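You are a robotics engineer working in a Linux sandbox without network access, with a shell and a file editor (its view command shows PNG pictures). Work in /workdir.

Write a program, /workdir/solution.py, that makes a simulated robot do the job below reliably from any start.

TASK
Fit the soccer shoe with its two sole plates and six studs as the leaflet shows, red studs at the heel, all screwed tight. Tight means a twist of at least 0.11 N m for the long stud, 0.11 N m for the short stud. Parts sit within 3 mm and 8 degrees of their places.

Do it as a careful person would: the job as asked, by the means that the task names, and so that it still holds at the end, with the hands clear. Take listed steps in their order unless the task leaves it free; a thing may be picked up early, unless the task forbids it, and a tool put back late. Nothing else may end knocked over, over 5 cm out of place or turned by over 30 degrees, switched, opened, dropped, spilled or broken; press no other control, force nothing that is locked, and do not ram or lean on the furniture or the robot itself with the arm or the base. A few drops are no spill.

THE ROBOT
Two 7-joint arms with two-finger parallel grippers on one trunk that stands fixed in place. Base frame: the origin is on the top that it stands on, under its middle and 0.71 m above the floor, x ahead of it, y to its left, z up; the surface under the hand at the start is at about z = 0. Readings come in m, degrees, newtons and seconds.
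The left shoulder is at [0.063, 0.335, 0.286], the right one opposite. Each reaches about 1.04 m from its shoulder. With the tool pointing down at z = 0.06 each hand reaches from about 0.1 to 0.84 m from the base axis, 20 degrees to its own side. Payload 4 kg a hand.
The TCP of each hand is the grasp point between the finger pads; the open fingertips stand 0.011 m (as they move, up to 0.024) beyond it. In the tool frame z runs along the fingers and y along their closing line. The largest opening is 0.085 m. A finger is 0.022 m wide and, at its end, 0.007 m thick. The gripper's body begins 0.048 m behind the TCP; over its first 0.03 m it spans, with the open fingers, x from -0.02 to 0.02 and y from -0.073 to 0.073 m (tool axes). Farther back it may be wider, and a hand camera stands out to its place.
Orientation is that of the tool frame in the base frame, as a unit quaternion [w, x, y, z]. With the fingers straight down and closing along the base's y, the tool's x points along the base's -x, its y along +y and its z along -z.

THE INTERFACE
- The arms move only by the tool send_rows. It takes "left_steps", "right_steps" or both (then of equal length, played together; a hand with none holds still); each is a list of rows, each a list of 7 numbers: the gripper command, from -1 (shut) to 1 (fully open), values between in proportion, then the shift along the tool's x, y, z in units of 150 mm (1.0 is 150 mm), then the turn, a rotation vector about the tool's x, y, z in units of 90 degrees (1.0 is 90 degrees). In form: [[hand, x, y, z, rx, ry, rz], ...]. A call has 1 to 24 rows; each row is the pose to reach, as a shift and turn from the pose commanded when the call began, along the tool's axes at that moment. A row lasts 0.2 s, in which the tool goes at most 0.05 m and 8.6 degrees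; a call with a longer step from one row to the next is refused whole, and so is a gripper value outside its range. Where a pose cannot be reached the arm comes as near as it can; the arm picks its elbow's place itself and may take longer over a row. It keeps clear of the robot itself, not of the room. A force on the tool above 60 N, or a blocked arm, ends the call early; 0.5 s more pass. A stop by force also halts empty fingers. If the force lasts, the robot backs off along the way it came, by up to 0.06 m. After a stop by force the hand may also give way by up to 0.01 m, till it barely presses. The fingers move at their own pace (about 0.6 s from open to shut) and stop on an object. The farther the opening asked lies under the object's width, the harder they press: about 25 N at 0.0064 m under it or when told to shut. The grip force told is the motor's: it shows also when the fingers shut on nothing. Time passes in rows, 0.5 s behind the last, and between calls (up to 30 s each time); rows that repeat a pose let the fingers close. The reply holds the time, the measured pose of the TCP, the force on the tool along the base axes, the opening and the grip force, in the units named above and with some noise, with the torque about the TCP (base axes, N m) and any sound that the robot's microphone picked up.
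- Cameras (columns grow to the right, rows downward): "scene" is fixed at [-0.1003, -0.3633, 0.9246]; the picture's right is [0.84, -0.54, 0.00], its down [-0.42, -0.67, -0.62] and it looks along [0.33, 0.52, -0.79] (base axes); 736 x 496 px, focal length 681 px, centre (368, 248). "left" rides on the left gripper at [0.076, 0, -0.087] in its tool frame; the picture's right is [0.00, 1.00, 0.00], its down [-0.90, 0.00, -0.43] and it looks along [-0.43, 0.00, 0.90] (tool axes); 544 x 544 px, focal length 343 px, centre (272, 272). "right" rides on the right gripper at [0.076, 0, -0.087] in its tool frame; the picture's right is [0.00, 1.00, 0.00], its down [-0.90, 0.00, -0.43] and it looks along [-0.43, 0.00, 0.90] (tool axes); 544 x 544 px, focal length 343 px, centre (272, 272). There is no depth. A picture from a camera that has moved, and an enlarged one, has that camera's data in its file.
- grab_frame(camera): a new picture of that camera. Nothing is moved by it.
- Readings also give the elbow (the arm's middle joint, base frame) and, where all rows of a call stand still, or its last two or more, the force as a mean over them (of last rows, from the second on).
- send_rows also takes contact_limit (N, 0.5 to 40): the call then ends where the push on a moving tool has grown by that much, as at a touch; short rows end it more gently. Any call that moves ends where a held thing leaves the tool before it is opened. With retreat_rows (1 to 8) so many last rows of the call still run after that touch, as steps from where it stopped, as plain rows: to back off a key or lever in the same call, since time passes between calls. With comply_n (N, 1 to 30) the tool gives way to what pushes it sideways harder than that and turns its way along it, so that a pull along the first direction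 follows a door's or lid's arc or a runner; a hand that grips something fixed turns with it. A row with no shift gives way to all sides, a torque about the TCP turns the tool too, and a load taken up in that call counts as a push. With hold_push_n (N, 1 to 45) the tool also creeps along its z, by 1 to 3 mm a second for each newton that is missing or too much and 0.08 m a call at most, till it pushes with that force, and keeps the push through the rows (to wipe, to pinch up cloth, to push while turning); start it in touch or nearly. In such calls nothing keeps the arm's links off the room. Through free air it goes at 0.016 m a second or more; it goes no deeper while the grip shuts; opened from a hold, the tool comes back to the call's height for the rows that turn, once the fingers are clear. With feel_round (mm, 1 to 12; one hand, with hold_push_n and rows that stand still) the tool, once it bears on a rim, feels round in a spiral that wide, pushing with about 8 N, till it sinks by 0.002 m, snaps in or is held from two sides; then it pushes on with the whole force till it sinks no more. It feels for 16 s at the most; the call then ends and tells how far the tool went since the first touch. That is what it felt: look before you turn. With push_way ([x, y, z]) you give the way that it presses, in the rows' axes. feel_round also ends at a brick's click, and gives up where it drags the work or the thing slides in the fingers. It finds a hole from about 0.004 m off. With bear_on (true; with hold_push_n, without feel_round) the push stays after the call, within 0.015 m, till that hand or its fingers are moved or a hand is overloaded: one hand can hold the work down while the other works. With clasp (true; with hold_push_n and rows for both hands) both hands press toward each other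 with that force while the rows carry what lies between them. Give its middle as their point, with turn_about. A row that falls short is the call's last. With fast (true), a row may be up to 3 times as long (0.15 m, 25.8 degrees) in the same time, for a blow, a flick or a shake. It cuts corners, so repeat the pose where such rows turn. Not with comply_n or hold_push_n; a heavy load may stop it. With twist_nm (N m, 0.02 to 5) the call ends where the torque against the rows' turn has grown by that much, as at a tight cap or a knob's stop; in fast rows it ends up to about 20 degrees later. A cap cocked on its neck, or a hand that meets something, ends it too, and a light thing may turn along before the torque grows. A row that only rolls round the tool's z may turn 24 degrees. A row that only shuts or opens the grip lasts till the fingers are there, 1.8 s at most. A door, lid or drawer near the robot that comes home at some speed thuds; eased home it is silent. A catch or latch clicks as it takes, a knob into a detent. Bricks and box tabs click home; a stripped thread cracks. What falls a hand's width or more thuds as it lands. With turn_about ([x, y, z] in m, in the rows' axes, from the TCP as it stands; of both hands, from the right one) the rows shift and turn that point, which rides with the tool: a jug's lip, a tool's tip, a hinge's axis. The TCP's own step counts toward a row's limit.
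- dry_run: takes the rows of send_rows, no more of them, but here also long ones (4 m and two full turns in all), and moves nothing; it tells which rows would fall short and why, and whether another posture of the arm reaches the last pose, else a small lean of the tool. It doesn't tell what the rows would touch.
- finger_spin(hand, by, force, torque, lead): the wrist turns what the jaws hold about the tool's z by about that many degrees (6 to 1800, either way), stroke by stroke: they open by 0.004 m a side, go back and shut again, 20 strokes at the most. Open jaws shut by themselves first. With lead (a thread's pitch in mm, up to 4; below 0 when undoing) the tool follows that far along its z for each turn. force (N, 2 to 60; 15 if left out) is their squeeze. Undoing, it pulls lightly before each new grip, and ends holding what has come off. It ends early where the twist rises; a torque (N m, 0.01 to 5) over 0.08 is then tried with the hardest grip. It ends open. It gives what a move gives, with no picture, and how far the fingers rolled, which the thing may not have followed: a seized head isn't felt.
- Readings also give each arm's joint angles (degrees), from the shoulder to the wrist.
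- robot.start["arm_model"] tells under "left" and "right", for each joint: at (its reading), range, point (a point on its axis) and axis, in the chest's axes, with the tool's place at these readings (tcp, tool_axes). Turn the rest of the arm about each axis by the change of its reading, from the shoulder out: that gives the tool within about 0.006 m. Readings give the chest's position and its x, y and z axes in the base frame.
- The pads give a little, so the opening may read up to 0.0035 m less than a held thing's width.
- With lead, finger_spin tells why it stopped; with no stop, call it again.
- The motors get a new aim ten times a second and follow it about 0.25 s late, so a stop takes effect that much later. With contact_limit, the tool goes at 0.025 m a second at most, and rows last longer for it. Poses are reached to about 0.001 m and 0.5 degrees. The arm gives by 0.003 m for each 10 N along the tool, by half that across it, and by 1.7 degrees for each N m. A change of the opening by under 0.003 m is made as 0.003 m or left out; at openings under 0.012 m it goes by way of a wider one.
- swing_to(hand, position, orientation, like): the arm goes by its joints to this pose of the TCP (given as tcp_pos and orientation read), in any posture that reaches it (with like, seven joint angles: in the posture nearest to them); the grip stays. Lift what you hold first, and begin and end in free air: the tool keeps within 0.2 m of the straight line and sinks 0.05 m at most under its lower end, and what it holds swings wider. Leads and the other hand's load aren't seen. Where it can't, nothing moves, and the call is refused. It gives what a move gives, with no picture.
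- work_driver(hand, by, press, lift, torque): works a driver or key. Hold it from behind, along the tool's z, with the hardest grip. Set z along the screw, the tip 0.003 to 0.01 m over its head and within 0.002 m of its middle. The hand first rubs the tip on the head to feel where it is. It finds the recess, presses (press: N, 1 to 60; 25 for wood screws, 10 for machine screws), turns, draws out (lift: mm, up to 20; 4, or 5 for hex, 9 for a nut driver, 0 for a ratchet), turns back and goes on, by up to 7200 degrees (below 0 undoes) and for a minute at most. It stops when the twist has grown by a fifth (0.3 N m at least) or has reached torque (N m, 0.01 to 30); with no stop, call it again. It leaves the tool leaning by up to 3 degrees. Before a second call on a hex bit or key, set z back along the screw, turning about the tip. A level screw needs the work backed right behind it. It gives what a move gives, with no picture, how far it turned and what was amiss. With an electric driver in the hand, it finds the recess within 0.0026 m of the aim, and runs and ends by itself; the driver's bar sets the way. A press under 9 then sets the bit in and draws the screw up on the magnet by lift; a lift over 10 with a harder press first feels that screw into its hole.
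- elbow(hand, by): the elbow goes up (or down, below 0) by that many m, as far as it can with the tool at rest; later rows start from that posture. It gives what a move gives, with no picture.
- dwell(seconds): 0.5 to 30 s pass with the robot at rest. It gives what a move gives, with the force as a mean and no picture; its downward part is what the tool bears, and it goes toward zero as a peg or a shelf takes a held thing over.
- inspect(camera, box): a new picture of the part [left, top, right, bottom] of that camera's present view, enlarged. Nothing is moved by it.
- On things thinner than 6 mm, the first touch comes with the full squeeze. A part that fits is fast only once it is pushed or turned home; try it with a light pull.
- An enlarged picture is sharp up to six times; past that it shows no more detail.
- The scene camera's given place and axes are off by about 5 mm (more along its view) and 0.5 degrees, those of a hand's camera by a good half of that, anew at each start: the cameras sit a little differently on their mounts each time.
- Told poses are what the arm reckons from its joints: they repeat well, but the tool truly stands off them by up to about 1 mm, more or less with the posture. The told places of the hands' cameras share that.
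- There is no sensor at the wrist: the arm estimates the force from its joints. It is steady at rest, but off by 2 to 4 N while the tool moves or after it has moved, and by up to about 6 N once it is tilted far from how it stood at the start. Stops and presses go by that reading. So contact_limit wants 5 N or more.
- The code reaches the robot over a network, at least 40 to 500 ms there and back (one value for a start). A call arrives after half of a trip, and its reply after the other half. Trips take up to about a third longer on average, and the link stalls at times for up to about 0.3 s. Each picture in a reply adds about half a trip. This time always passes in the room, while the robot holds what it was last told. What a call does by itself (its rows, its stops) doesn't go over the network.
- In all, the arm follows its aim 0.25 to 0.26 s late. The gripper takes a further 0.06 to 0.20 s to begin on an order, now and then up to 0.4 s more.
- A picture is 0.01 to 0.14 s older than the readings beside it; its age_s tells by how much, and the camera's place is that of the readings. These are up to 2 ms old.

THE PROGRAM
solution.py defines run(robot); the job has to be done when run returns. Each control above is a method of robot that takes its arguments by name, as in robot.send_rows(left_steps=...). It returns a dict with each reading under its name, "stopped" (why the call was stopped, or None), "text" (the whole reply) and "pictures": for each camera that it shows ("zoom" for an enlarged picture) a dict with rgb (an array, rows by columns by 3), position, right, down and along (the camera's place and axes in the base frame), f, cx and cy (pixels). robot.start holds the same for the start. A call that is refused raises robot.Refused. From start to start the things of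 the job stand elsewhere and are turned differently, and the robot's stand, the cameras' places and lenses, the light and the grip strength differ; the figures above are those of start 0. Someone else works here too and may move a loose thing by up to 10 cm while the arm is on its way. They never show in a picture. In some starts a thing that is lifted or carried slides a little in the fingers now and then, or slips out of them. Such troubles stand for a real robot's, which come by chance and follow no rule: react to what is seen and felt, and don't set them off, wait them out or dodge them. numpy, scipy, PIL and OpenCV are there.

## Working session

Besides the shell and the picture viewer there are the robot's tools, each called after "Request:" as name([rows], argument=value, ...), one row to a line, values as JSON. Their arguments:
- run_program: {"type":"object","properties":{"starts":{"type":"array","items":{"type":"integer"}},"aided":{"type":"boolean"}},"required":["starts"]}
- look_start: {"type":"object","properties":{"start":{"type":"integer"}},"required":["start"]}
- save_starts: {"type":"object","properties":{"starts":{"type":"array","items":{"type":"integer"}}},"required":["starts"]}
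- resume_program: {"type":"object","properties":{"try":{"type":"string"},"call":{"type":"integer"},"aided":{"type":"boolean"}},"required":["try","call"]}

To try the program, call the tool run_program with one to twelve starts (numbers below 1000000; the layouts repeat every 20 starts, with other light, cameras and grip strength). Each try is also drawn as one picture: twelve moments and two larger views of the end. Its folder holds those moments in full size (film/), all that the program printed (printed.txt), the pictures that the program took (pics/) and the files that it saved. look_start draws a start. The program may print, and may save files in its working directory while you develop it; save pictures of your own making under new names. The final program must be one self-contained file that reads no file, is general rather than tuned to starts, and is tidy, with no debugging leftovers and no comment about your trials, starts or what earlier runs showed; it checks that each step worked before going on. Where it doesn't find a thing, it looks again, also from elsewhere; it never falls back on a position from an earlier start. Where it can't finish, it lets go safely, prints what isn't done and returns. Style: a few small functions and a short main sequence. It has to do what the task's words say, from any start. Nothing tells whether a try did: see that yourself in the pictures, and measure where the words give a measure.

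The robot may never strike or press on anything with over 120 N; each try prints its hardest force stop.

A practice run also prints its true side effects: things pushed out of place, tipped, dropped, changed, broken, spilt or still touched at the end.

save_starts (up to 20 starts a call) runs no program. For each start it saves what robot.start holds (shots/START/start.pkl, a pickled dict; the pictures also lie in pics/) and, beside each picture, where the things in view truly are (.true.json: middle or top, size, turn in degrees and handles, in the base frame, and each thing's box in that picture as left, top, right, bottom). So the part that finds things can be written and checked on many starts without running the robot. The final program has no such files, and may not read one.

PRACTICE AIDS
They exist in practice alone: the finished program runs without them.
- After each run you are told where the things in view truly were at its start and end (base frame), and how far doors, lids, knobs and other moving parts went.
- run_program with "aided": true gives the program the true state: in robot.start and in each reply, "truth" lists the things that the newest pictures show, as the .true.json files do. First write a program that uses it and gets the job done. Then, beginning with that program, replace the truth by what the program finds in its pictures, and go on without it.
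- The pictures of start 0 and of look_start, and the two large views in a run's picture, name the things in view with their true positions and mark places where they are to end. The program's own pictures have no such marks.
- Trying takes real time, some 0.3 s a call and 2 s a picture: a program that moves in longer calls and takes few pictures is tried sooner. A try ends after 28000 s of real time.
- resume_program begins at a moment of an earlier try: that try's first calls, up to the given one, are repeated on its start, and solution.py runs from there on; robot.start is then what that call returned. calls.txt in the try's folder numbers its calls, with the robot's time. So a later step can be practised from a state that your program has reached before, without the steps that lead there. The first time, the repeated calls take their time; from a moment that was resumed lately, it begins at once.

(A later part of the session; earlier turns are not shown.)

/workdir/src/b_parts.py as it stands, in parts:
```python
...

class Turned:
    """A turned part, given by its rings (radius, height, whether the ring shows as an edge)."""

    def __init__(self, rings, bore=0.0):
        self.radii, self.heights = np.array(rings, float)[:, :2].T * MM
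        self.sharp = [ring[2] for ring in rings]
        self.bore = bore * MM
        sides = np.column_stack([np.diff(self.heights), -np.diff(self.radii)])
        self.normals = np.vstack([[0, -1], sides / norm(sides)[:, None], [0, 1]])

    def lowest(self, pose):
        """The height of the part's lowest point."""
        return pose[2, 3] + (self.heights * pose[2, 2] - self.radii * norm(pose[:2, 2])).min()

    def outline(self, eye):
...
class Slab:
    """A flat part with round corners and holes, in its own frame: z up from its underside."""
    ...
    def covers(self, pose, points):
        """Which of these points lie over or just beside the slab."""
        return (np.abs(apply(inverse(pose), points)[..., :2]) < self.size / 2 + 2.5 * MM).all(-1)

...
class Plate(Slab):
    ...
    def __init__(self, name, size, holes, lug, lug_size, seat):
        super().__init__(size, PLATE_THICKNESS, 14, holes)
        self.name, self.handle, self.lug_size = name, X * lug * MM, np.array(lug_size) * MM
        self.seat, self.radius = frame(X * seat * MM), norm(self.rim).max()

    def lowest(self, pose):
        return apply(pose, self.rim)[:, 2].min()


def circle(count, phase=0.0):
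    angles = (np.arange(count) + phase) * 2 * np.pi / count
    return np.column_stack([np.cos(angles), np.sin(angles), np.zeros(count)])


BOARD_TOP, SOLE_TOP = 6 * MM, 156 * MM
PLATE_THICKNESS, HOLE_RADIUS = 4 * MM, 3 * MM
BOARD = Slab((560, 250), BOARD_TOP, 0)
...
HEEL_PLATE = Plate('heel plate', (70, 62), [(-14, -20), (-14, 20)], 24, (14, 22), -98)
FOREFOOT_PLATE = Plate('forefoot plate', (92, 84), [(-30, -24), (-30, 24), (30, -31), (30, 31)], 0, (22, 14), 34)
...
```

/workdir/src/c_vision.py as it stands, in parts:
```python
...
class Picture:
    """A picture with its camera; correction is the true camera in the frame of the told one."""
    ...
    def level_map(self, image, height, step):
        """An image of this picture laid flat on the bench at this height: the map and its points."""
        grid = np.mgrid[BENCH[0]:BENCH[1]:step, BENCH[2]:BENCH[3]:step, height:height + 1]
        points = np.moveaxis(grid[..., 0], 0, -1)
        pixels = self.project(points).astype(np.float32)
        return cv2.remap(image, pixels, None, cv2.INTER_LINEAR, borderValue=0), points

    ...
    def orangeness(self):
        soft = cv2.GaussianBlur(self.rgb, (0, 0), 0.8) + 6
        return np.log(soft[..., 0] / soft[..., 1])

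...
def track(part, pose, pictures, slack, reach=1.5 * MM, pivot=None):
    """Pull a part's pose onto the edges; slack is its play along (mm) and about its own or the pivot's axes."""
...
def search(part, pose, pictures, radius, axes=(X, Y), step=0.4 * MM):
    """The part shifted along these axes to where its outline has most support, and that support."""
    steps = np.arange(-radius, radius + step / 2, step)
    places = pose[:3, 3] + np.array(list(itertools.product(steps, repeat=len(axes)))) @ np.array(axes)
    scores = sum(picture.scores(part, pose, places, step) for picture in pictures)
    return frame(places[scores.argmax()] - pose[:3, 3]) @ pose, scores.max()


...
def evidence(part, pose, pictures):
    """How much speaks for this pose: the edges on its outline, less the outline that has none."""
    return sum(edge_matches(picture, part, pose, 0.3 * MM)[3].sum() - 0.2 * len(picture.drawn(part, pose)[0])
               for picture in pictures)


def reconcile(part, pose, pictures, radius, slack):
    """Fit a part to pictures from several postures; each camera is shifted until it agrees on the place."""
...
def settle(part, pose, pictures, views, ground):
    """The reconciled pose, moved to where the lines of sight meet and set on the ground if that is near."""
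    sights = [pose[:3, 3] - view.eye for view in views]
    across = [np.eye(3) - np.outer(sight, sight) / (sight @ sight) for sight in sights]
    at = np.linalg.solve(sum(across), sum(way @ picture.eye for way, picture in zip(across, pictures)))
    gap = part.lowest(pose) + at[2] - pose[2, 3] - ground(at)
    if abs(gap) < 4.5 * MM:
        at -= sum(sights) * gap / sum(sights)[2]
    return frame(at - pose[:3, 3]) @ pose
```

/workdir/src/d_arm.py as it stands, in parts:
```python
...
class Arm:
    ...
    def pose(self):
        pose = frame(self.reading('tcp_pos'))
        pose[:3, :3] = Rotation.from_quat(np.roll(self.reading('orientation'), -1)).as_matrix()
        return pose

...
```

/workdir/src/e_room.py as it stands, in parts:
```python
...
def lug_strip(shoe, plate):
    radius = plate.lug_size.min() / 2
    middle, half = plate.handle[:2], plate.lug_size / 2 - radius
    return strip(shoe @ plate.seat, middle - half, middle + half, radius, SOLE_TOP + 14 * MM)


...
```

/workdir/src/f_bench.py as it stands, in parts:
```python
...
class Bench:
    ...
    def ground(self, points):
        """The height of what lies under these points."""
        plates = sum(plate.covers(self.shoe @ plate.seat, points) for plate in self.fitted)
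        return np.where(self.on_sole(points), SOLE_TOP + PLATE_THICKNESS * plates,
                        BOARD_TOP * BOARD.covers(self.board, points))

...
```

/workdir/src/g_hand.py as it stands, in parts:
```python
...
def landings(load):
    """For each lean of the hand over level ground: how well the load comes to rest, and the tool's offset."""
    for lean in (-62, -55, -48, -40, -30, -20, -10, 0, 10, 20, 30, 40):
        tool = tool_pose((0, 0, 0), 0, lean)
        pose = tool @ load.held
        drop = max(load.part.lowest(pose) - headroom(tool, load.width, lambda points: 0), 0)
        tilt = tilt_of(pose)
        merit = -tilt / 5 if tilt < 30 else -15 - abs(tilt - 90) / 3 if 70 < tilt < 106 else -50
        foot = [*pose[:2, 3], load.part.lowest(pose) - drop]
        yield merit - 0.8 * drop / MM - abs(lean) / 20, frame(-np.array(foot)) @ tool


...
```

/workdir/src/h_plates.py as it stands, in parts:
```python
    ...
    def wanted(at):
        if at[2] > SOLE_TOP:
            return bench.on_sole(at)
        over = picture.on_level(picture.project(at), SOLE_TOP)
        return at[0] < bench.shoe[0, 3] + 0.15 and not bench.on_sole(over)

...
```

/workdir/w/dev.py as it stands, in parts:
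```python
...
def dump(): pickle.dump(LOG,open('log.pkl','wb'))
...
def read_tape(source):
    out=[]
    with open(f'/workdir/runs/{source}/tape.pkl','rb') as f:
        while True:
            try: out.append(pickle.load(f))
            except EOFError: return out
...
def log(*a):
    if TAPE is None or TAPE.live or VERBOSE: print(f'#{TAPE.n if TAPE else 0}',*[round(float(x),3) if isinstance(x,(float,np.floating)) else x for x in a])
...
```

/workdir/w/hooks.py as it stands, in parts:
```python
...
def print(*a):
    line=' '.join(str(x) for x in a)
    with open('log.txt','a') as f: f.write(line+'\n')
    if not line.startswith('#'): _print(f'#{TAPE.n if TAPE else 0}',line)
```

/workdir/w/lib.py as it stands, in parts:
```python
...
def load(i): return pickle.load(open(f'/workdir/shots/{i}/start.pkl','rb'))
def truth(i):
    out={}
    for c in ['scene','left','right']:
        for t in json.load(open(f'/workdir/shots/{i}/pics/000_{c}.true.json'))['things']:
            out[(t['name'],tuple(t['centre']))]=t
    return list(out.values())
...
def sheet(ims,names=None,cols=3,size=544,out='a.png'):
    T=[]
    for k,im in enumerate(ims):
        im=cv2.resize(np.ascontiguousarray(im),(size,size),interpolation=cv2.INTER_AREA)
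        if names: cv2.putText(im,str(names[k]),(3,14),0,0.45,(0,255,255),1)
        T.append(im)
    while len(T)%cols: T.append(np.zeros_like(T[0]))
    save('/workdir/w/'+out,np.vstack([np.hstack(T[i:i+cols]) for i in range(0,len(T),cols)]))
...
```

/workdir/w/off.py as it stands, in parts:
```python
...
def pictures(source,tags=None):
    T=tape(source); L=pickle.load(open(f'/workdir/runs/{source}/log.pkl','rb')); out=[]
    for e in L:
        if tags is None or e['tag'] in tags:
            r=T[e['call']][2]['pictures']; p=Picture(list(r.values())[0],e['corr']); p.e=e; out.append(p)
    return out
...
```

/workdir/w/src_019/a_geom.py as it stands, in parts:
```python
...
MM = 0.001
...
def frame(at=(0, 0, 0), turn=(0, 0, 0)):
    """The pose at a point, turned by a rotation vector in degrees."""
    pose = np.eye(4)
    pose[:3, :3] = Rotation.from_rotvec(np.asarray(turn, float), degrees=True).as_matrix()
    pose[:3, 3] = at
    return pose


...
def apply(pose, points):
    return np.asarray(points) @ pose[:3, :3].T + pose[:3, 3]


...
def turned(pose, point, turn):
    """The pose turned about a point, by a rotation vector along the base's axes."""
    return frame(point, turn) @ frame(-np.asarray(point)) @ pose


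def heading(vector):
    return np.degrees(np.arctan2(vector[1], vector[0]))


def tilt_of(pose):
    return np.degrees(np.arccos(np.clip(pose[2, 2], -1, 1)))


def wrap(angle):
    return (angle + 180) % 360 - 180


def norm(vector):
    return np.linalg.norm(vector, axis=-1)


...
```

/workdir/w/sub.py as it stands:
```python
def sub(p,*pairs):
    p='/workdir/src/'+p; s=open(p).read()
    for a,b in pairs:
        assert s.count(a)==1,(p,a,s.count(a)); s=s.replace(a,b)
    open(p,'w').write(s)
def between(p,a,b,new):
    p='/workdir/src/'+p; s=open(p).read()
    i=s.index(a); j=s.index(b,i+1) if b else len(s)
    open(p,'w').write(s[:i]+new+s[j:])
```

View /workdir/runs/020_start8/film.png

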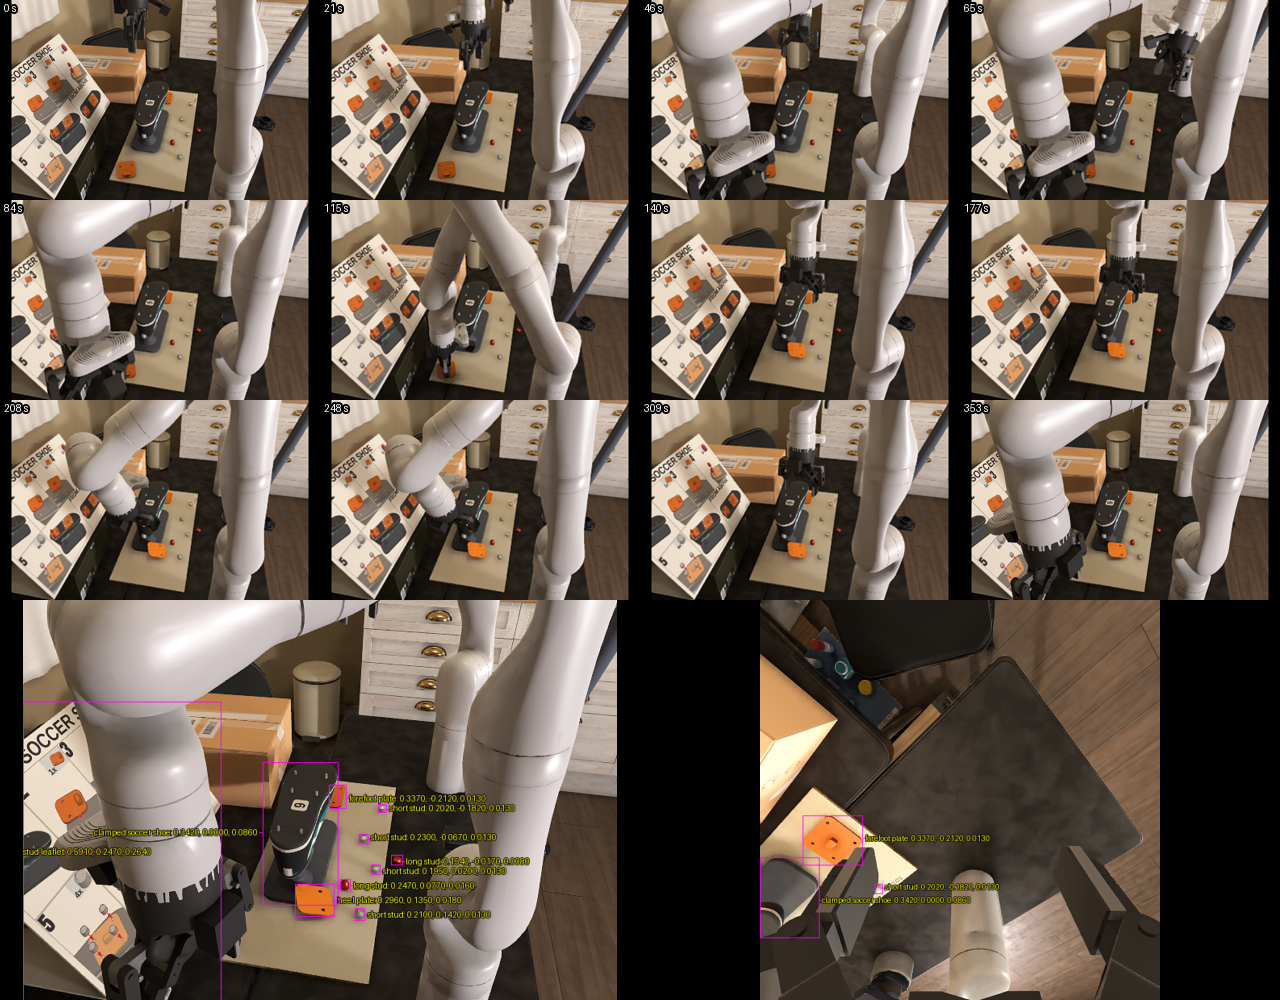

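```bash
cd /workdir && cat w/off.py w/lib.py w/core.py | head -120; grep -c "slipped" runs/01[0-9]*/printed.txt runs/020*/printed.txt | grep -v ":0"; grep -h "slipped" runs/01[0-9]*/printed.txt | sort | uniq -c
```

```text
from core import *
from core import _unpack
def tape(source): return [(n,k,r if isinstance(r,str) else _unpack(r)) for n,k,r in read_tape(source) if not isinstance(r,str)]
def pictures(source,tags=None):
    T=tape(source); L=pickle.load(open(f'/workdir/runs/{source}/log.pkl','rb')); out=[]
    for e in L:
        if tags is None or e['tag'] in tags:
            r=T[e['call']][2]['pictures']; p=Picture(list(r.values())[0],e['corr']); p.e=e; out.append(p)
    return out
def data(name='D15.pkl'):
    D=pickle.load(open('/workdir/w/'+name,'rb'))
    for d in D.values():
        out=[]
        for x in d['pics']:
            p=Picture.__new__(Picture); p.__dict__=x; out.append(p)
        d['pics']=out
    return D
def fl(p):
    q=Picture.__new__(Picture); q.__dict__=dict(p.__dict__); q.rgb=p.rgb.astype(np.float32); q.fields={}; return q
import pickle, json, numpy as np, cv2, glob
def load(i): return pickle.load(open(f'/workdir/shots/{i}/start.pkl','rb'))
def truth(i):
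    out={}
    for c in ['scene','left','right']:
        for t in json.load(open(f'/workdir/shots/{i}/pics/000_{c}.true.json'))['things']:
            out[(t['name'],tuple(t['centre']))]=t
    return list(out.values())
def save(n,rgb): cv2.imwrite(n,np.ascontiguousarray(rgb[...,::-1]))
def sheet(ims,names=None,cols=3,size=544,out='a.png'):
    T=[]
    for k,im in enumerate(ims):
        im=cv2.resize(np.ascontiguousarray(im),(size,size),interpolation=cv2.INTER_AREA)
        if names: cv2.putText(im,str(names[k]),(3,14),0,0.45,(0,255,255),1)
        T.append(im)
    while len(T)%cols: T.append(np.zeros_like(T[0]))
    save('/workdir/w/'+out,np.vstack([np.hstack(T[i:i+cols]) for i in range(0,len(T),cols)]))
def proj(c,P):
    d=np.asarray(P)-c['position']; z=d@c['along']
    return np.stack([c['cx']+c['f']*(d@c['right'])/z,c['cy']+c['f']*(d@c['down'])/z],-1)
def ortho(c,o,ex,ey,w,h,res,grid=None):
    X,Y=np.meshgrid(np.arange(int(w/res))*res,np.arange(int(h/res))*res)
    P=np.array(o)+X[...,None]*np.array(ex)+Y[...,None]*np.array(ey)
    u=proj(c,P).astype(np.float32)-0.5
    im=cv2.remap(c['rgb'],u[...,0],u[...,1],cv2.INTER_LINEAR)
    if grid:
        g=im.copy()
        n=int(round(grid/res)); g[::n]=(0,255,0); g[:,::n]=(0,255,0); im=cv2.addWeighted(im,.6,g,.4,0)
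    return im
import glob as _g
for _f in sorted(_g.glob('/workdir/src/[a-z]_*.py')): exec(compile(open(_f).read(),_f,'exec'))
exec(open('/workdir/w/dev.py').read())
np.set_printoptions(precision=4,suppress=True,linewidth=200)
from lib import *
def overlay(pic,items,S=1,crop=None):
    im=cv2.resize(pic.rgb.astype(np.uint8),None,fx=S,fy=S,interpolation=cv2.INTER_CUBIC)
    for k,(part,pose) in enumerate(items):
        _,px,_=pic.drawn(part,pose)
        for u in px: cv2.circle(im,tuple(np.rint(((u+.5)*S-.5)*16).astype(int).tolist()),12,[(0,255,0),(0,128,255),(255,0,255)][k%3],-1,cv2.LINE_AA,4)
    if crop is not None:
        c=(pic.project(crop[0])+.5)*S; h=int(crop[1]/pic.pixel_size(np.array(crop[0]))*S)
        im=cv2.getRectSubPix(im,(2*h,2*h),tuple(c.tolist()))
    return im
runs/016_start0/printed.txt:1
runs/019_start2/printed.txt:1
runs/019_start8/printed.txt:1
runs/020_start14/printed.txt:1
runs/020_start15/printed.txt:1
runs/020_start4/printed.txt:1
runs/020_start8/printed.txt:1
      1 Setback: the heel plate slipped out of the fingers
      2 Setback: the red stud slipped out of the fingers
```

```bash
cd /workdir/w && cat > t24.py <<'E'
from off import *
ims=[];names=[]
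for src,calls in (('020_start8',(60,84)),('020_start4',(112,128)),('020_start15',(60,72)),('020_start14',(38,48))):
    P=[p for p in pictures(src,['locate_plate','<listcomp>','two_views']) if calls[0]<=p.e['call']<=calls[1]]
    for p in P[-3:]:
        ims.append(p.rgb.astype(np.uint8)); names.append(f"{src} {p.e['call']}")
sheet(ims,names,cols=3,size=400)
E
python t24.py
```

```text
(no output)
```

View /workdir/w/a.png

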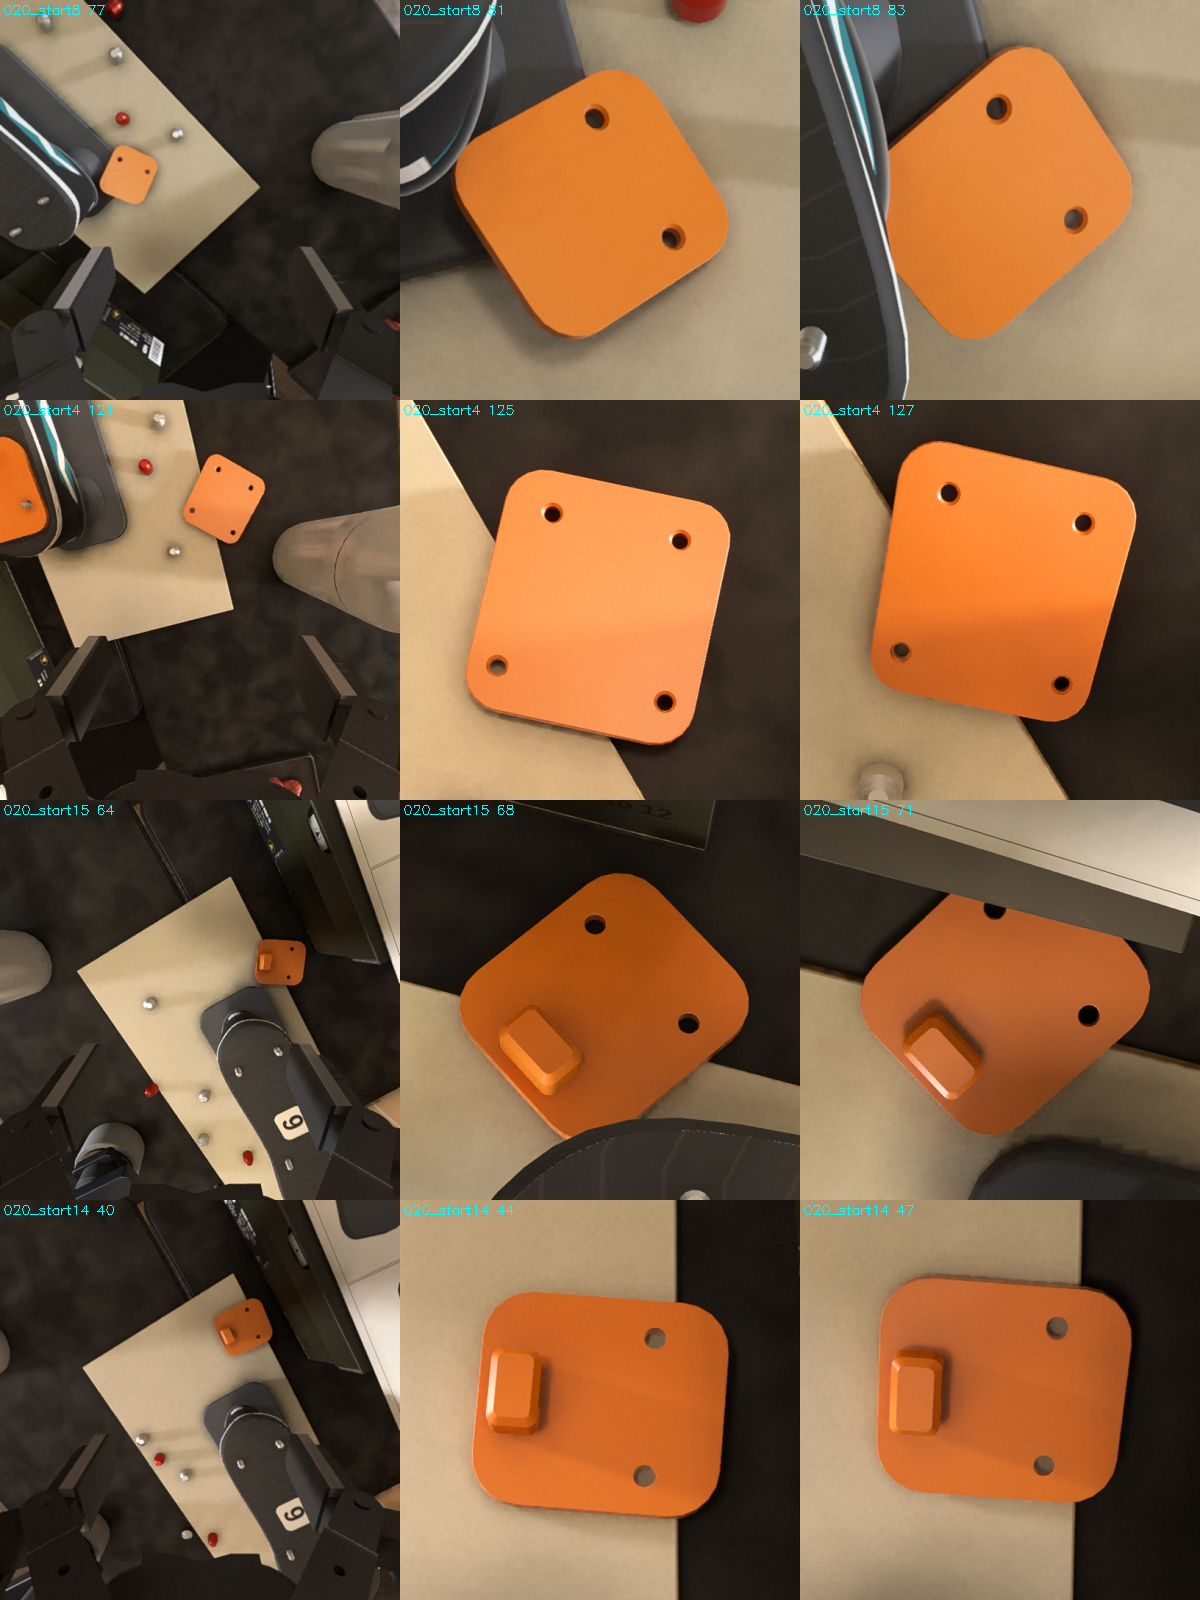

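```bash
cd /workdir && cp -r src w/src_020 && cat w/sub.py && cat > /tmp/e.py <<'E'
import sys; sys.path.insert(0,'/workdir/w')
from sub import *
sub('b_parts.py',
('''    def lowest(self, pose):
        """The height of the part's lowest point."""
        return pose[2, 3] + (self.heights * pose[2, 2] - self.radii * norm(pose[:2, 2])).min()
''','''    def lowest(self, pose, ground=level_ground):
        """The height of the part's lowest point over the ground."""
        return pose[2, 3] + (self.heights * pose[2, 2] - self.radii * norm(pose[:2, 2])).min() - ground(pose[:3, 3])
'''),
('''class Turned:''','''def level_ground(points):
    return np.zeros(np.shape(points)[:-1])


class Turned:'''),
('''        self.seat, self.radius = frame(X * seat * MM), norm(self.rim).max()

    def lowest(self, pose):
        return apply(pose, self.rim)[:, 2].min()
''','''        self.seat, self.radius = frame(X * seat * MM), norm(self.rim).max()
        self.lug_top = Slab([side - 4 for side in lug_size], 0, 0)
        self.lug_top.rim += self.handle + Z * LUG_TOP

    def lowest(self, pose, ground=level_ground):
        points = apply(pose, np.vstack([self.rim, self.rim + Z * self.thickness, self.lug_top.rim]))
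        return (points[:, 2] - ground(points)).min()
'''),
('PLATE_THICKNESS, HOLE_RADIUS = 4 * MM, 3 * MM','PLATE_THICKNESS, LUG_TOP, HOLE_RADIUS = 4 * MM, 14 * MM, 3 * MM'))
sub('c_vision.py',('gap = part.lowest(pose) + at[2] - pose[2, 3] - ground(at)','gap = part.lowest(frame(at - pose[:3, 3]) @ pose, ground)'))
sub('e_room.py',('SOLE_TOP + 14 * MM','SOLE_TOP + LUG_TOP'))
sub('g_hand.py',('lambda points: 0','level_ground'))
E
python /tmp/e.py; cd w; cat > prep2.py <<'E'
from off import *
import glob,os
out=[]
for d in sorted(glob.glob('/workdir/runs/020_*')+glob.glob('/workdir/runs/019_*')):
    src=os.path.basename(d)
    L=pickle.load(open(d+'/log.pkl','rb'))
    T=[e for e in read_tape(src) if not isinstance(e[2],str)]
    def pic(e):
        r=T[e['call']][2]; return dict(data=list(r['pictures'].values())[0],corr=e['corr'],call=e['call'],truth=[t for t in r.get('truth',[]) if 'plate' in t['name'] or 'board' in t['name'] or 'clamped' in t['name']])
    for i,e in enumerate(L):
        if e['tag']=='locate_plate':
            item=dict(src=src,wide=pic(e),close=None)
            if i+2<len(L) and L[i+1]['tag'] in('two_views',) and L[i+2]['tag']=='two_views':
                item['close']=[pic(L[i+1]),pic(L[i+2])]; item['fit']=L[i+2].get('fit')
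            out.append(item)
pickle.dump(out,open('P20.pkl','wb')); print(len(out),sum(o['close'] is not None for o in out))
print(out[0]['wide']['truth'])
E
python prep2.py
```

```text
def sub(p,*pairs):
    p='/workdir/src/'+p; s=open(p).read()
    for a,b in pairs:
        assert s.count(a)==1,(p,a,s.count(a)); s=s.replace(a,b)
    open(p,'w').write(s)
def between(p,a,b,new):
    p='/workdir/src/'+p; s=open(p).read()
    i=s.index(a); j=s.index(b,i+1) if b else len(s)
    open(p,'w').write(s[:i]+new+s[j:])
203 76
[{'name': 'heel plate', 'centre': [0.353, 0.33, 0.013], 'size': [0.07, 0.062, 0.014], 'yaw': -14.0, 'tilt': 0, 'foot_top_z': [0.006, 0.02]}, {'name': 'clamped soccer shoe', 'centre': [0.342, 0.1, 0.086], 'size': [0.295, 0.11, 0.16], 'yaw': -90.0, 'tilt': 0, 'foot_top_z': [0.006, 0.166]}, {'name': 'forefoot plate', 'centre': [0.305, -0.126, 0.013], 'size': [0.092, 0.084, 0.014], 'yaw': -81.0, 'tilt': 0, 'foot_top_z': [0.006, 0.02]}, {'name': 'cream work board', 'centre': [0.302, 0.1, 0.003], 'size': [0.56, 0.25, 0.006], 'yaw': -90.0, 'tilt': 0, 'foot_top_z': [0.0, 0.006]}]
```

```bash
cd /workdir && cat > /tmp/e.py <<'E'
import sys; sys.path.insert(0,'/workdir/w')
from sub import *
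between('c_wfind.py','def find_plate(',None,'''def spot_plate(plate, picture, height, wanted):
    """The rough pose of a plate that lies at about this height at a wanted place, or None."""
    flat, points = picture.level_map(picture.orangeness(), height + PLATE_THICKNESS, MM)
    guesses = []
    for level in np.arange(0.25, 1.5, 0.08):
        contours, _ = cv2.findContours(np.uint8(flat > level), cv2.RETR_LIST, cv2.CHAIN_APPROX_SIMPLE)
        for contour in contours:
            (column, row), sides, angle = cv2.minAreaRect(contour)
            excess = np.sort(sides)[::-1] * MM - plate.size
            at = points[int(row), int(column)] - Z * PLATE_THICKNESS if excess.min() > -22 * MM else None
            if (at is not None and abs(excess[0]) < 10 * MM and wanted(at)
                    and all(norm(at - known) > 3 * MM for known, _ in guesses)):
                guesses.append((at, -angle))
    fits = []
    for (at, angle), quarter, tilt in itertools.product(guesses, range(4), (0.1, 8)):
        pose = search(plate, frame(at, Z * (angle + 90 * quarter)), [picture], 12 * MM, step=0.8 * MM)[0]
        pose = track(plate, pose, [picture], (2, 2, 5, tilt, tilt, 3), 3 * MM)
        fits.append((agreement(plate, pose, [picture]) - tilt / 100, pose))
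    share, pose = max(fits, key=lambda fit: fit[0], default=(0, None))
    return pose if share > 0.6 else None


def find_plate(plate, guess, pictures, ground):
    """The pose of a plate near this guess, however it is tilted and whichever side is up, or None."""
    level = frame(guess[:3, 3], Z * heading(guess[:3, 0]))
    fits = [reconcile(plate, turned(level, level[:3, 3], turn), pictures, 12 * MM, (1, 1, 6, 6, 6, 3))
            for turn in (np.zeros(3), *circle(6) * 15, *circle(8) * 30)]
    pose, views = max(fits, key=lambda fit: evidence(plate, *fit))
    if agreement(plate, pose, views) < 0.65:
        return None
    if tilt_of(pose) < 3:
        pose = frame(pose[:3, 3], Z * heading(pose[:3, 0]))
    if agreement(plate.lug_top, pose, views, MM) < 0.5:
        pose = pose @ frame(Z * PLATE_THICKNESS, X * 180)
    return settle(plate, pose, pictures, views, ground)
''')
E
python /tmp/e.py; cd w; cat > t25.py <<'E'
from off import *
import sys,time
from core import _unpack
D=pickle.load(open('P20.pkl','rb'))
def P(x): return Picture(dict(x['data'],rgb=cv2.imdecode(x['data']['rgb'],-1)),x['corr'])
_ag=agreement; A=[]
def agreement(*a,**k):
    r=_ag(*a,**k); A.append(r); return r
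import core; core.agreement=agreement
k=int(sys.argv[1])
for it in [d for d in D if d['close']][k::2]:
    name,old=it['fit']; plate=HEEL_PLATE if 'heel' in name else FOREFOOT_PLATE
    tr=[t for c in it['close'] for t in c['truth']]
    t=[x for x in tr if x['name']==name][0]; b=[x for x in tr+it['wide']['truth'] if 'board' in x['name']]
    board=frame(np.array(b[0]['centre'])*[1,1,0],Z*b[0]['yaw'])
    ground=lambda p: BOARD_TOP*BOARD.covers(board,p)
    w=P(it['wide']); t0=time.time()
    g=spot_plate(plate,w,0.006,lambda at: norm(at[:2]-t['centre'][:2])<0.05); s=max(A) if A else 0; A.clear()
    if g is None: print(it['src'],name,'NOT SPOTTED',s); continue
    t1=time.time(); p=find_plate(plate,g,[P(c) for c in it['close']],ground)
    print(it['src'][:3],it['src'][9:],it['wide']['call'],name[0],f'{s:.2f}',np.round(A,2),*( [None] if p is None else [((apply(p,Z*0.007)-t['centre'])*1000).round(1),f"tilt {tilt_of(p):.0f}/{t['tilt']} yaw {wrap(heading(p[:3,0])-t['yaw']):.0f}"]),f'{t1-t0:.1f} {time.time()-t1:.1f}s',flush=True); A.clear()
E
(OMP_NUM_THREADS=1 python t25.py 0 > o0.txt 2>&1 & OMP_NUM_THREADS=1 python t25.py 1 > o1.txt 2>&1; wait); sort o0.txt o1.txt
```

```text
019 0 40 h 1.00 [1.  0.9] [-0.1  0.1  0. ] tilt 0/0 yaw 0 0.3 2.7s
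019 0 74 f 1.00 [1.   0.87] [-0.1  0.2  0. ] tilt 0/0 yaw 1 0.5 2.7s
019 1 40 h 0.94 [1.   0.89] [ 0.  -0.4  0. ] tilt 0/0 yaw 0 0.2 2.7s
019 1 74 f 1.00 [0.97 0.88] [0.4 0.1 0. ] tilt 0/0 yaw -0 0.4 2.7s
019 1 91 f 0.88 [0.93 0.87] [ 0.4 -0.5  0. ] tilt 0/0 yaw 0 0.2 2.8s
019 10 40 h 0.97 [1.   0.89] [-0.7  0.4  0. ] tilt 0/0 yaw -0 0.2 2.6s
019 10 74 f 0.94 [1.   0.86] [-0.7  0.9  0. ] tilt 0/0 yaw -0 0.4 2.8s
019 11 42 h 0.99 [1.   0.92] [-0.4  0.1  0. ] tilt 0/0 yaw -0 0.2 2.6s
019 11 80 f 0.88 [0.98 0.93] [-0.5  0.7  0. ] tilt 0/0 yaw -0 0.2 2.7s
019 12 40 h 1.00 [1.   0.88] [ 0.5 -0.5  0. ] tilt 0/0 yaw 0 0.2 2.6s
019 12 75 f 1.00 [1.   0.89] [ 0.8 -0.1  0. ] tilt 0/0 yaw 0 0.2 2.7s
019 15 40 h 1.00 [0.99 0.92] [-0.1  1.1  0. ] tilt 0/0 yaw -0 0.2 2.6s
019 17 40 h 1.00 [1.   0.92] [ 0.6 -0.1  0. ] tilt 0/0 yaw -0 0.4 2.7s
019 17 74 f 0.98 [1.   0.93] [ 0.8 -0.1  0. ] tilt 0/0 yaw 0 0.4 2.8s
019 19 40 h 1.00 [1.   0.92] [-0.2  0.4  0. ] tilt 0/0 yaw -0 0.2 2.7s
019 19 74 f 0.88 [0.98 0.91] [-0.1  0.2  0. ] tilt 0/0 yaw -1 0.3 2.8s
019 2 40 h 1.00 [1.   0.89] [-0.5 -0.3  0. ] tilt 0/0 yaw -0 0.2 2.8s
019 2 79 f 1.00 [1.   0.86] [-0.7 -0.4  0. ] tilt 0/0 yaw -0 0.2 2.7s
019 5 40 h 1.00 [1.   0.91] [-0.2  0.1  0. ] tilt 0/0 yaw -1 0.2 2.8s
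019 5 73 f 1.00 [0.98 0.92] [-0.8  0.1  0. ] tilt 0/0 yaw -0 0.4 2.6s
019 7 43 h 1.00 [1.   0.89] [ 0.9 -0.7  0. ] tilt 0/0 yaw 0 0.2 2.8s
019 7 77 f 0.99 [1.   0.85] [ 0.1 -1.3  0. ] tilt 0/0 yaw 0 0.2 2.8s
019 8 40 h 0.93 [1.   0.91] [-0.5 -0.   0. ] tilt 0/0 yaw 0 0.4 2.8s
020 1 40 h 0.96 [1.   0.89] [-0.1 -0.4  0. ] tilt 0/0 yaw 0 0.3 2.7s
020 1 74 f 1.00 [0.97 0.88] [ 0.3 -0.2  0. ] tilt 0/0 yaw -0 0.4 2.8s
020 12 40 h 1.00 [1.   0.86] [ 0.9 -0.5  0. ] tilt 0/0 yaw 0 0.2 2.7s
020 12 75 f 1.00 [1.   0.89] [0.9 0.  0. ] tilt 0/0 yaw 0 0.2 2.7s
020 14 40 h 0.88 [0.98 0.89] [ 1.3 -0.2  0. ] tilt 0/0 yaw 1 0.2 2.7s
020 14 64 h 0.83 [0.99 0.89] [ 1.3 -0.5  0. ] tilt 0/0 yaw 1 0.2 2.8s
020 14 98 f 1.00 [0.99 0.89] [ 0.9 -0.5  0. ] tilt 0/0 yaw 0 0.2 2.8s
020 15 104 h 0.88 [0.96 0.87] [0.7 1.3 0.5] tilt 8/7 yaw 0 0.2 2.5s
020 15 116 h 0.89 [0.49] None 0.3 2.7s
020 15 133 h 0.88 [0.96 0.86] [0.5 1.3 0.4] tilt 7/7 yaw 0 0.2 2.6s
020 15 145 h 0.89 [0.77 0.73] [-0.   0.4  1.4] tilt 9/7 yaw -0 0.2 2.6s
020 15 157 h 0.87 [0.82 0.73] [0.1 1.1 1.4] tilt 9/7 yaw 0 0.3 2.5s
020 15 169 h 0.88 [0.57] None 0.2 2.6s
020 15 185 h 0.87 [0.97 0.84] [0.4 1.1 0.2] tilt 7/7 yaw 0 0.2 2.5s
020 15 40 h 1.00 [1.   0.91] [-1.1  0.7  0. ] tilt 0/0 yaw -0 0.2 2.5s
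020 15 64 h 0.87 [0.8  0.76] [0.1 1.  1.3] tilt 9/7 yaw 0 0.2 2.6s
020 15 76 h 0.90 [0.52] None 0.2 2.5s
020 15 88 h 0.89 [0.55] None 0.2 2.6s
020 16 40 h 0.97 [1.   0.89] [-0.2  0.2  0. ] tilt 0/0 yaw 1 0.2 2.6s
020 16 59 h 0.86 [1.  0.9] [0.3 0.6 0. ] tilt 0/0 yaw 0 0.2 2.6s
020 16 92 f 0.82 [0.99 0.88] [-0.2  0.2  0. ] tilt 0/0 yaw 0 0.4 2.6s
020 18 40 h 1.00 [1.   0.88] [ 0.3 -0.4  0. ] tilt 0/0 yaw -0 0.2 2.7s
020 18 74 f 0.96 [1.   0.91] [-0.2 -0.7  0. ] tilt 0/0 yaw -0 0.2 2.6s
020 3 40 h 0.92 [1.   0.91] [ 0.3 -0.2  0. ] tilt 0/0 yaw -0 0.2 2.7s
020 3 73 f 0.84 [1.   0.89] [0.1 0.  0. ] tilt 0/0 yaw -0 0.4 2.6s
020 4 121 f 0.96 [0.97 0.08] [-0.4  0.7 -0. ] tilt 180/180 yaw -0 0.2 2.8s
020 4 166 f 0.91 [0.79 0.05] [-1.6  0.3  1.8] tilt 173/180 yaw -1 0.2 2.7s
020 4 195 f 0.88 [0.96 0.08] [-0.4  0.6 -0. ] tilt 180/180 yaw -0 0.2 2.7s
020 4 208 f 0.89 [0.97 0.11] [-0.4  0.6  0. ] tilt 180/180 yaw -0 0.2 2.8s
020 4 242 f 0.88 [0.9  0.09] [-0.5  1.1 -0. ] tilt 180/180 yaw -0 0.4 2.7s
020 4 276 f 0.88 [0.96 0.07] [-0.6  0.8  0. ] tilt 180/180 yaw -0 0.5 2.8s
020 4 40 h 0.99 [0.99 0.89] [0.2 0.6 0. ] tilt 0/0 yaw -0 0.2 2.6s
020 4 74 f 0.91 [0.99 0.8 ] [1.1 0.1 0. ] tilt 0/0 yaw -0 0.2 2.6s
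020 4 93 f 0.97 [0.96 0.84] [0.3 0.4 0. ] tilt 0/0 yaw 1 0.2 2.8s
020 6 40 h 1.00 [1.   0.88] [-0.7  0.6  0. ] tilt 0/0 yaw 0 0.2 2.5s
020 6 73 f 0.96 [0.99 0.87] [-0.5  0.2  0. ] tilt 0/0 yaw 1 0.4 2.8s
020 7 43 h 1.00 [1.   0.88] [ 0.9 -0.6  0. ] tilt 0/0 yaw 0 0.2 2.6s
020 7 77 f 1.00 [1.   0.85] [ 0.1 -1.4  0. ] tilt 0/0 yaw 0 0.4 2.7s
020 8 101 h 0.94 [0.91 0.14] [0.4 0.3 0.6] tilt 157/159 yaw -0 0.4 2.6s
020 8 112 h 0.92 [0.87 0.19] [ 0.2  0.6 -1.4] tilt 160/159 yaw 0 0.2 2.7s
020 8 124 h 0.93 [0.91 0.22] [ 0.3  0.4 -0.2] tilt 158/159 yaw -0 0.2 2.6s
020 8 137 h 0.92 [0.91 0.17] [0.3 0.4 0.6] tilt 157/159 yaw -0 0.4 2.6s
020 8 148 h 0.89 [0.91 0.18] [ 0.4  0.4 -0.2] tilt 159/159 yaw -0 0.2 2.6s
020 8 160 h 0.93 [0.91 0.17] [0.3 0.5 0.3] tilt 158/159 yaw -0 0.2 2.7s
020 8 173 h 0.93 [0.91 0.12] [0.3 0.4 0.4] tilt 158/159 yaw -0 0.4 2.6s
020 8 184 h 0.89 [0.9  0.21] [0.2 0.3 0.4] tilt 158/159 yaw -0 0.4 2.6s
020 8 197 h 0.91 [0.91 0.14] [0.3 0.5 0.5] tilt 158/159 yaw -0 0.4 2.6s
020 8 40 h 0.96 [1.   0.91] [-0.7  0.2  0. ] tilt 0/0 yaw 0 0.4 2.6s
020 8 64 h 0.93 [0.92 0.15] [ 0.2  0.4 -0. ] tilt 159/159 yaw -0 0.2 2.7s
020 8 77 h 0.92 [0.91 0.14] [0.2 0.5 0.6] tilt 157/159 yaw -0 0.4 2.6s
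020 8 88 h 0.92 [0.91 0.19] [0.3 0.4 0.3] tilt 158/159 yaw -0 0.2 2.7s
020 9 40 h 0.91 [1.   0.91] [ 0.1 -0.3  0. ] tilt 0/0 yaw -0 0.2 2.6s
020 9 74 f 0.99 [1.   0.89] [0.8 0.4 0. ] tilt 0/0 yaw 0 0.2 2.7s
```

```bash
cd /workdir/w; cat > /tmp/q.py <<'E'
import sys; sys.path.insert(0,'/workdir/w')
from lib import *
for i in range(20):
    T=truth(i); sh=[t for t in T if 'clamped' in t['name']][0]; c=np.array(sh['centre']); s=f'{i} shoe {c[:2]} '
    for n in ('shoe box','shipping carton','stud leaflet'):
        t=[t for t in T if t['name']==n]
        if not t: s+=f'| {n} -'; continue
        t=t[0]; a=np.radians(t['yaw']); R=np.array([[np.cos(a),-np.sin(a)],[np.sin(a),np.cos(a)]])
        P=np.array([[x,y] for x in(-.5,.5) for y in (-.5,.5)])*t['size'][:2]@R.T+t['centre'][:2]-c[:2]
        s+=f"| {n[:6]} x>{P[:,0].min():.3f} y {P[:,1].min():.2f}..{P[:,1].max():.2f} z {t['foot_top_z']} "
    print(s)
names={}
for i in range(20):
    T=truth(i); c=np.array([t for t in T if 'clamped' in t['name']][0]['centre'])
    for t in T: names.setdefault(t['name'],[]).append(np.array(t['centre'])-c*[1,1,0])
for n,v in names.items(): print(n,len(v),np.min(v,0).round(2),np.max(v,0).round(2))
E
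python /tmp/q.py
```

```text
0 shoe [0.342 0.1  ] | shoe box -| shipping carton -| stud l x>0.119 y 0.04..0.46 z [0.131, 0.396] 
1 shoe [0.342 0.1  ] | shoe box -| shipping carton -| stud l x>0.137 y 0.04..0.48 z [0.131, 0.396] 
2 shoe [0.342 0.   ] | shoe box -| shipping carton -| stud l x>0.129 y 0.04..0.48 z [0.131, 0.396] 
3 shoe [ 0.342 -0.05 ] | shoe box -| shipping carton -| stud l x>0.124 y 0.04..0.46 z [0.131, 0.396] 
4 shoe [0.342 0.1  ] | shoe b x>0.131 y 0.13..0.39 z [0.0, 0.128] | shipping carton -| stud l x>0.140 y 0.04..0.47 z [0.131, 0.396] 
5 shoe [0.342 0.   ] | shoe box -| shipping carton -| stud l x>0.145 y 0.04..0.48 z [0.131, 0.396] 
6 shoe [ 0.292 -0.05 ] | shoe box -| shippi x>0.110 y -0.41..-0.12 z [0.0, 0.148] | stud l x>0.167 y 0.04..0.47 z [0.131, 0.396] 
7 shoe [0.323 0.1  ] | shoe box -| shippi x>0.129 y -0.41..-0.12 z [0.0, 0.148] | stud l x>0.140 y 0.04..0.46 z [0.131, 0.396] 
8 shoe [0.342 0.   ] | shoe box -| shippi x>0.110 y -0.41..-0.12 z [0.0, 0.148] | stud l x>0.152 y 0.04..0.46 z [0.131, 0.396] 
9 shoe [0.342 0.05 ] | shoe b x>0.104 y 0.12..0.39 z [0.0, 0.128] | shipping carton -| stud l x>0.119 y 0.04..0.46 z [0.131, 0.396] 
10 shoe [0.345 0.1  ] | shoe box -| shipping carton -| stud l x>0.125 y 0.03..0.46 z [0.131, 0.396] 
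11 shoe [0.357 0.023] | shoe box -| shipping carton -| stud l x>0.136 y 0.07..0.49 z [0.131, 0.396] 
12 shoe [0.292 0.1  ] | shoe box -| shipping carton -| stud l x>0.158 y 0.03..0.47 z [0.131, 0.396] 
13 shoe [0.342 0.15 ] | shoe box -| shipping carton -| stud l x>0.137 y 0.03..0.46 z [0.131, 0.396] 
14 shoe [ 0.342 -0.05 ] | shoe box -| shipping carton -| stud l x>0.131 y 0.04..0.46 z [0.131, 0.396] 
15 shoe [0.292 0.   ] | shoe box -| shippi x>0.110 y -0.41..-0.12 z [0.0, 0.148] | stud l x>0.148 y 0.04..0.47 z [0.131, 0.396] 
16 shoe [0.292 0.   ] | shoe b x>0.157 y 0.12..0.38 z [0.0, 0.128] | shipping carton -| stud l x>0.162 y 0.03..0.46 z [0.131, 0.396] 
17 shoe [0.342 0.   ] | shoe box -| shipping carton -| stud l x>0.114 y 0.04..0.47 z [0.131, 0.396] 
18 shoe [0.292 0.05 ] | shoe box -| shippi x>0.110 y -0.41..-0.12 z [0.0, 0.148] | stud l x>0.129 y 0.04..0.46 z [0.131, 0.396] 
19 shoe [0.342 0.05 ] | shoe b x>0.114 y 0.12..0.38 z [0.0, 0.128] | shipping carton -| stud l x>0.115 y 0.04..0.47 z [0.131, 0.396] 
heel plate 20 [-0.04  0.2   0.01] [0.06 0.24 0.01]
clamped soccer shoe 20 [0.   0.   0.09] [0.   0.   0.09]
forefoot plate 20 [-0.04 -0.24  0.01] [ 0.01 -0.21  0.01]
long stud 39 [-0.24 -0.15  0.01] [-0.1   0.13  0.02]
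short stud 79 [-0.23 -0.19  0.01] [-0.1   0.2   0.01]
front short carton flap 20 [ 0.17 -0.27  0.14] [ 0.2  -0.24  0.14]
stud leaflet 20 [0.22 0.24 0.26] [0.28 0.28 0.26]
left long carton flap 20 [ 0.32 -0.2   0.15] [ 0.36 -0.17  0.15]
cream work board 12 [-0.04  0.    0.  ] [-0.04  0.    0.  ]
packing tape 17 [ 0.32 -0.26  0.15] [ 0.36 -0.24  0.15]
Tempo Run packing slip 12 [ 0.34 -0.26  0.13] [ 0.37 -0.24  0.13]
right long carton flap 12 [ 0.33 -0.33  0.15] [ 0.36 -0.3   0.15]
shoe box lid 11 [0.28 0.23 0.12] [0.35 0.27 0.12]
shoe box 4 [0.28 0.25 0.06] [0.33 0.26 0.06]
shipping carton 5 [ 0.34 -0.26  0.07] [ 0.36 -0.26  0.07]
```

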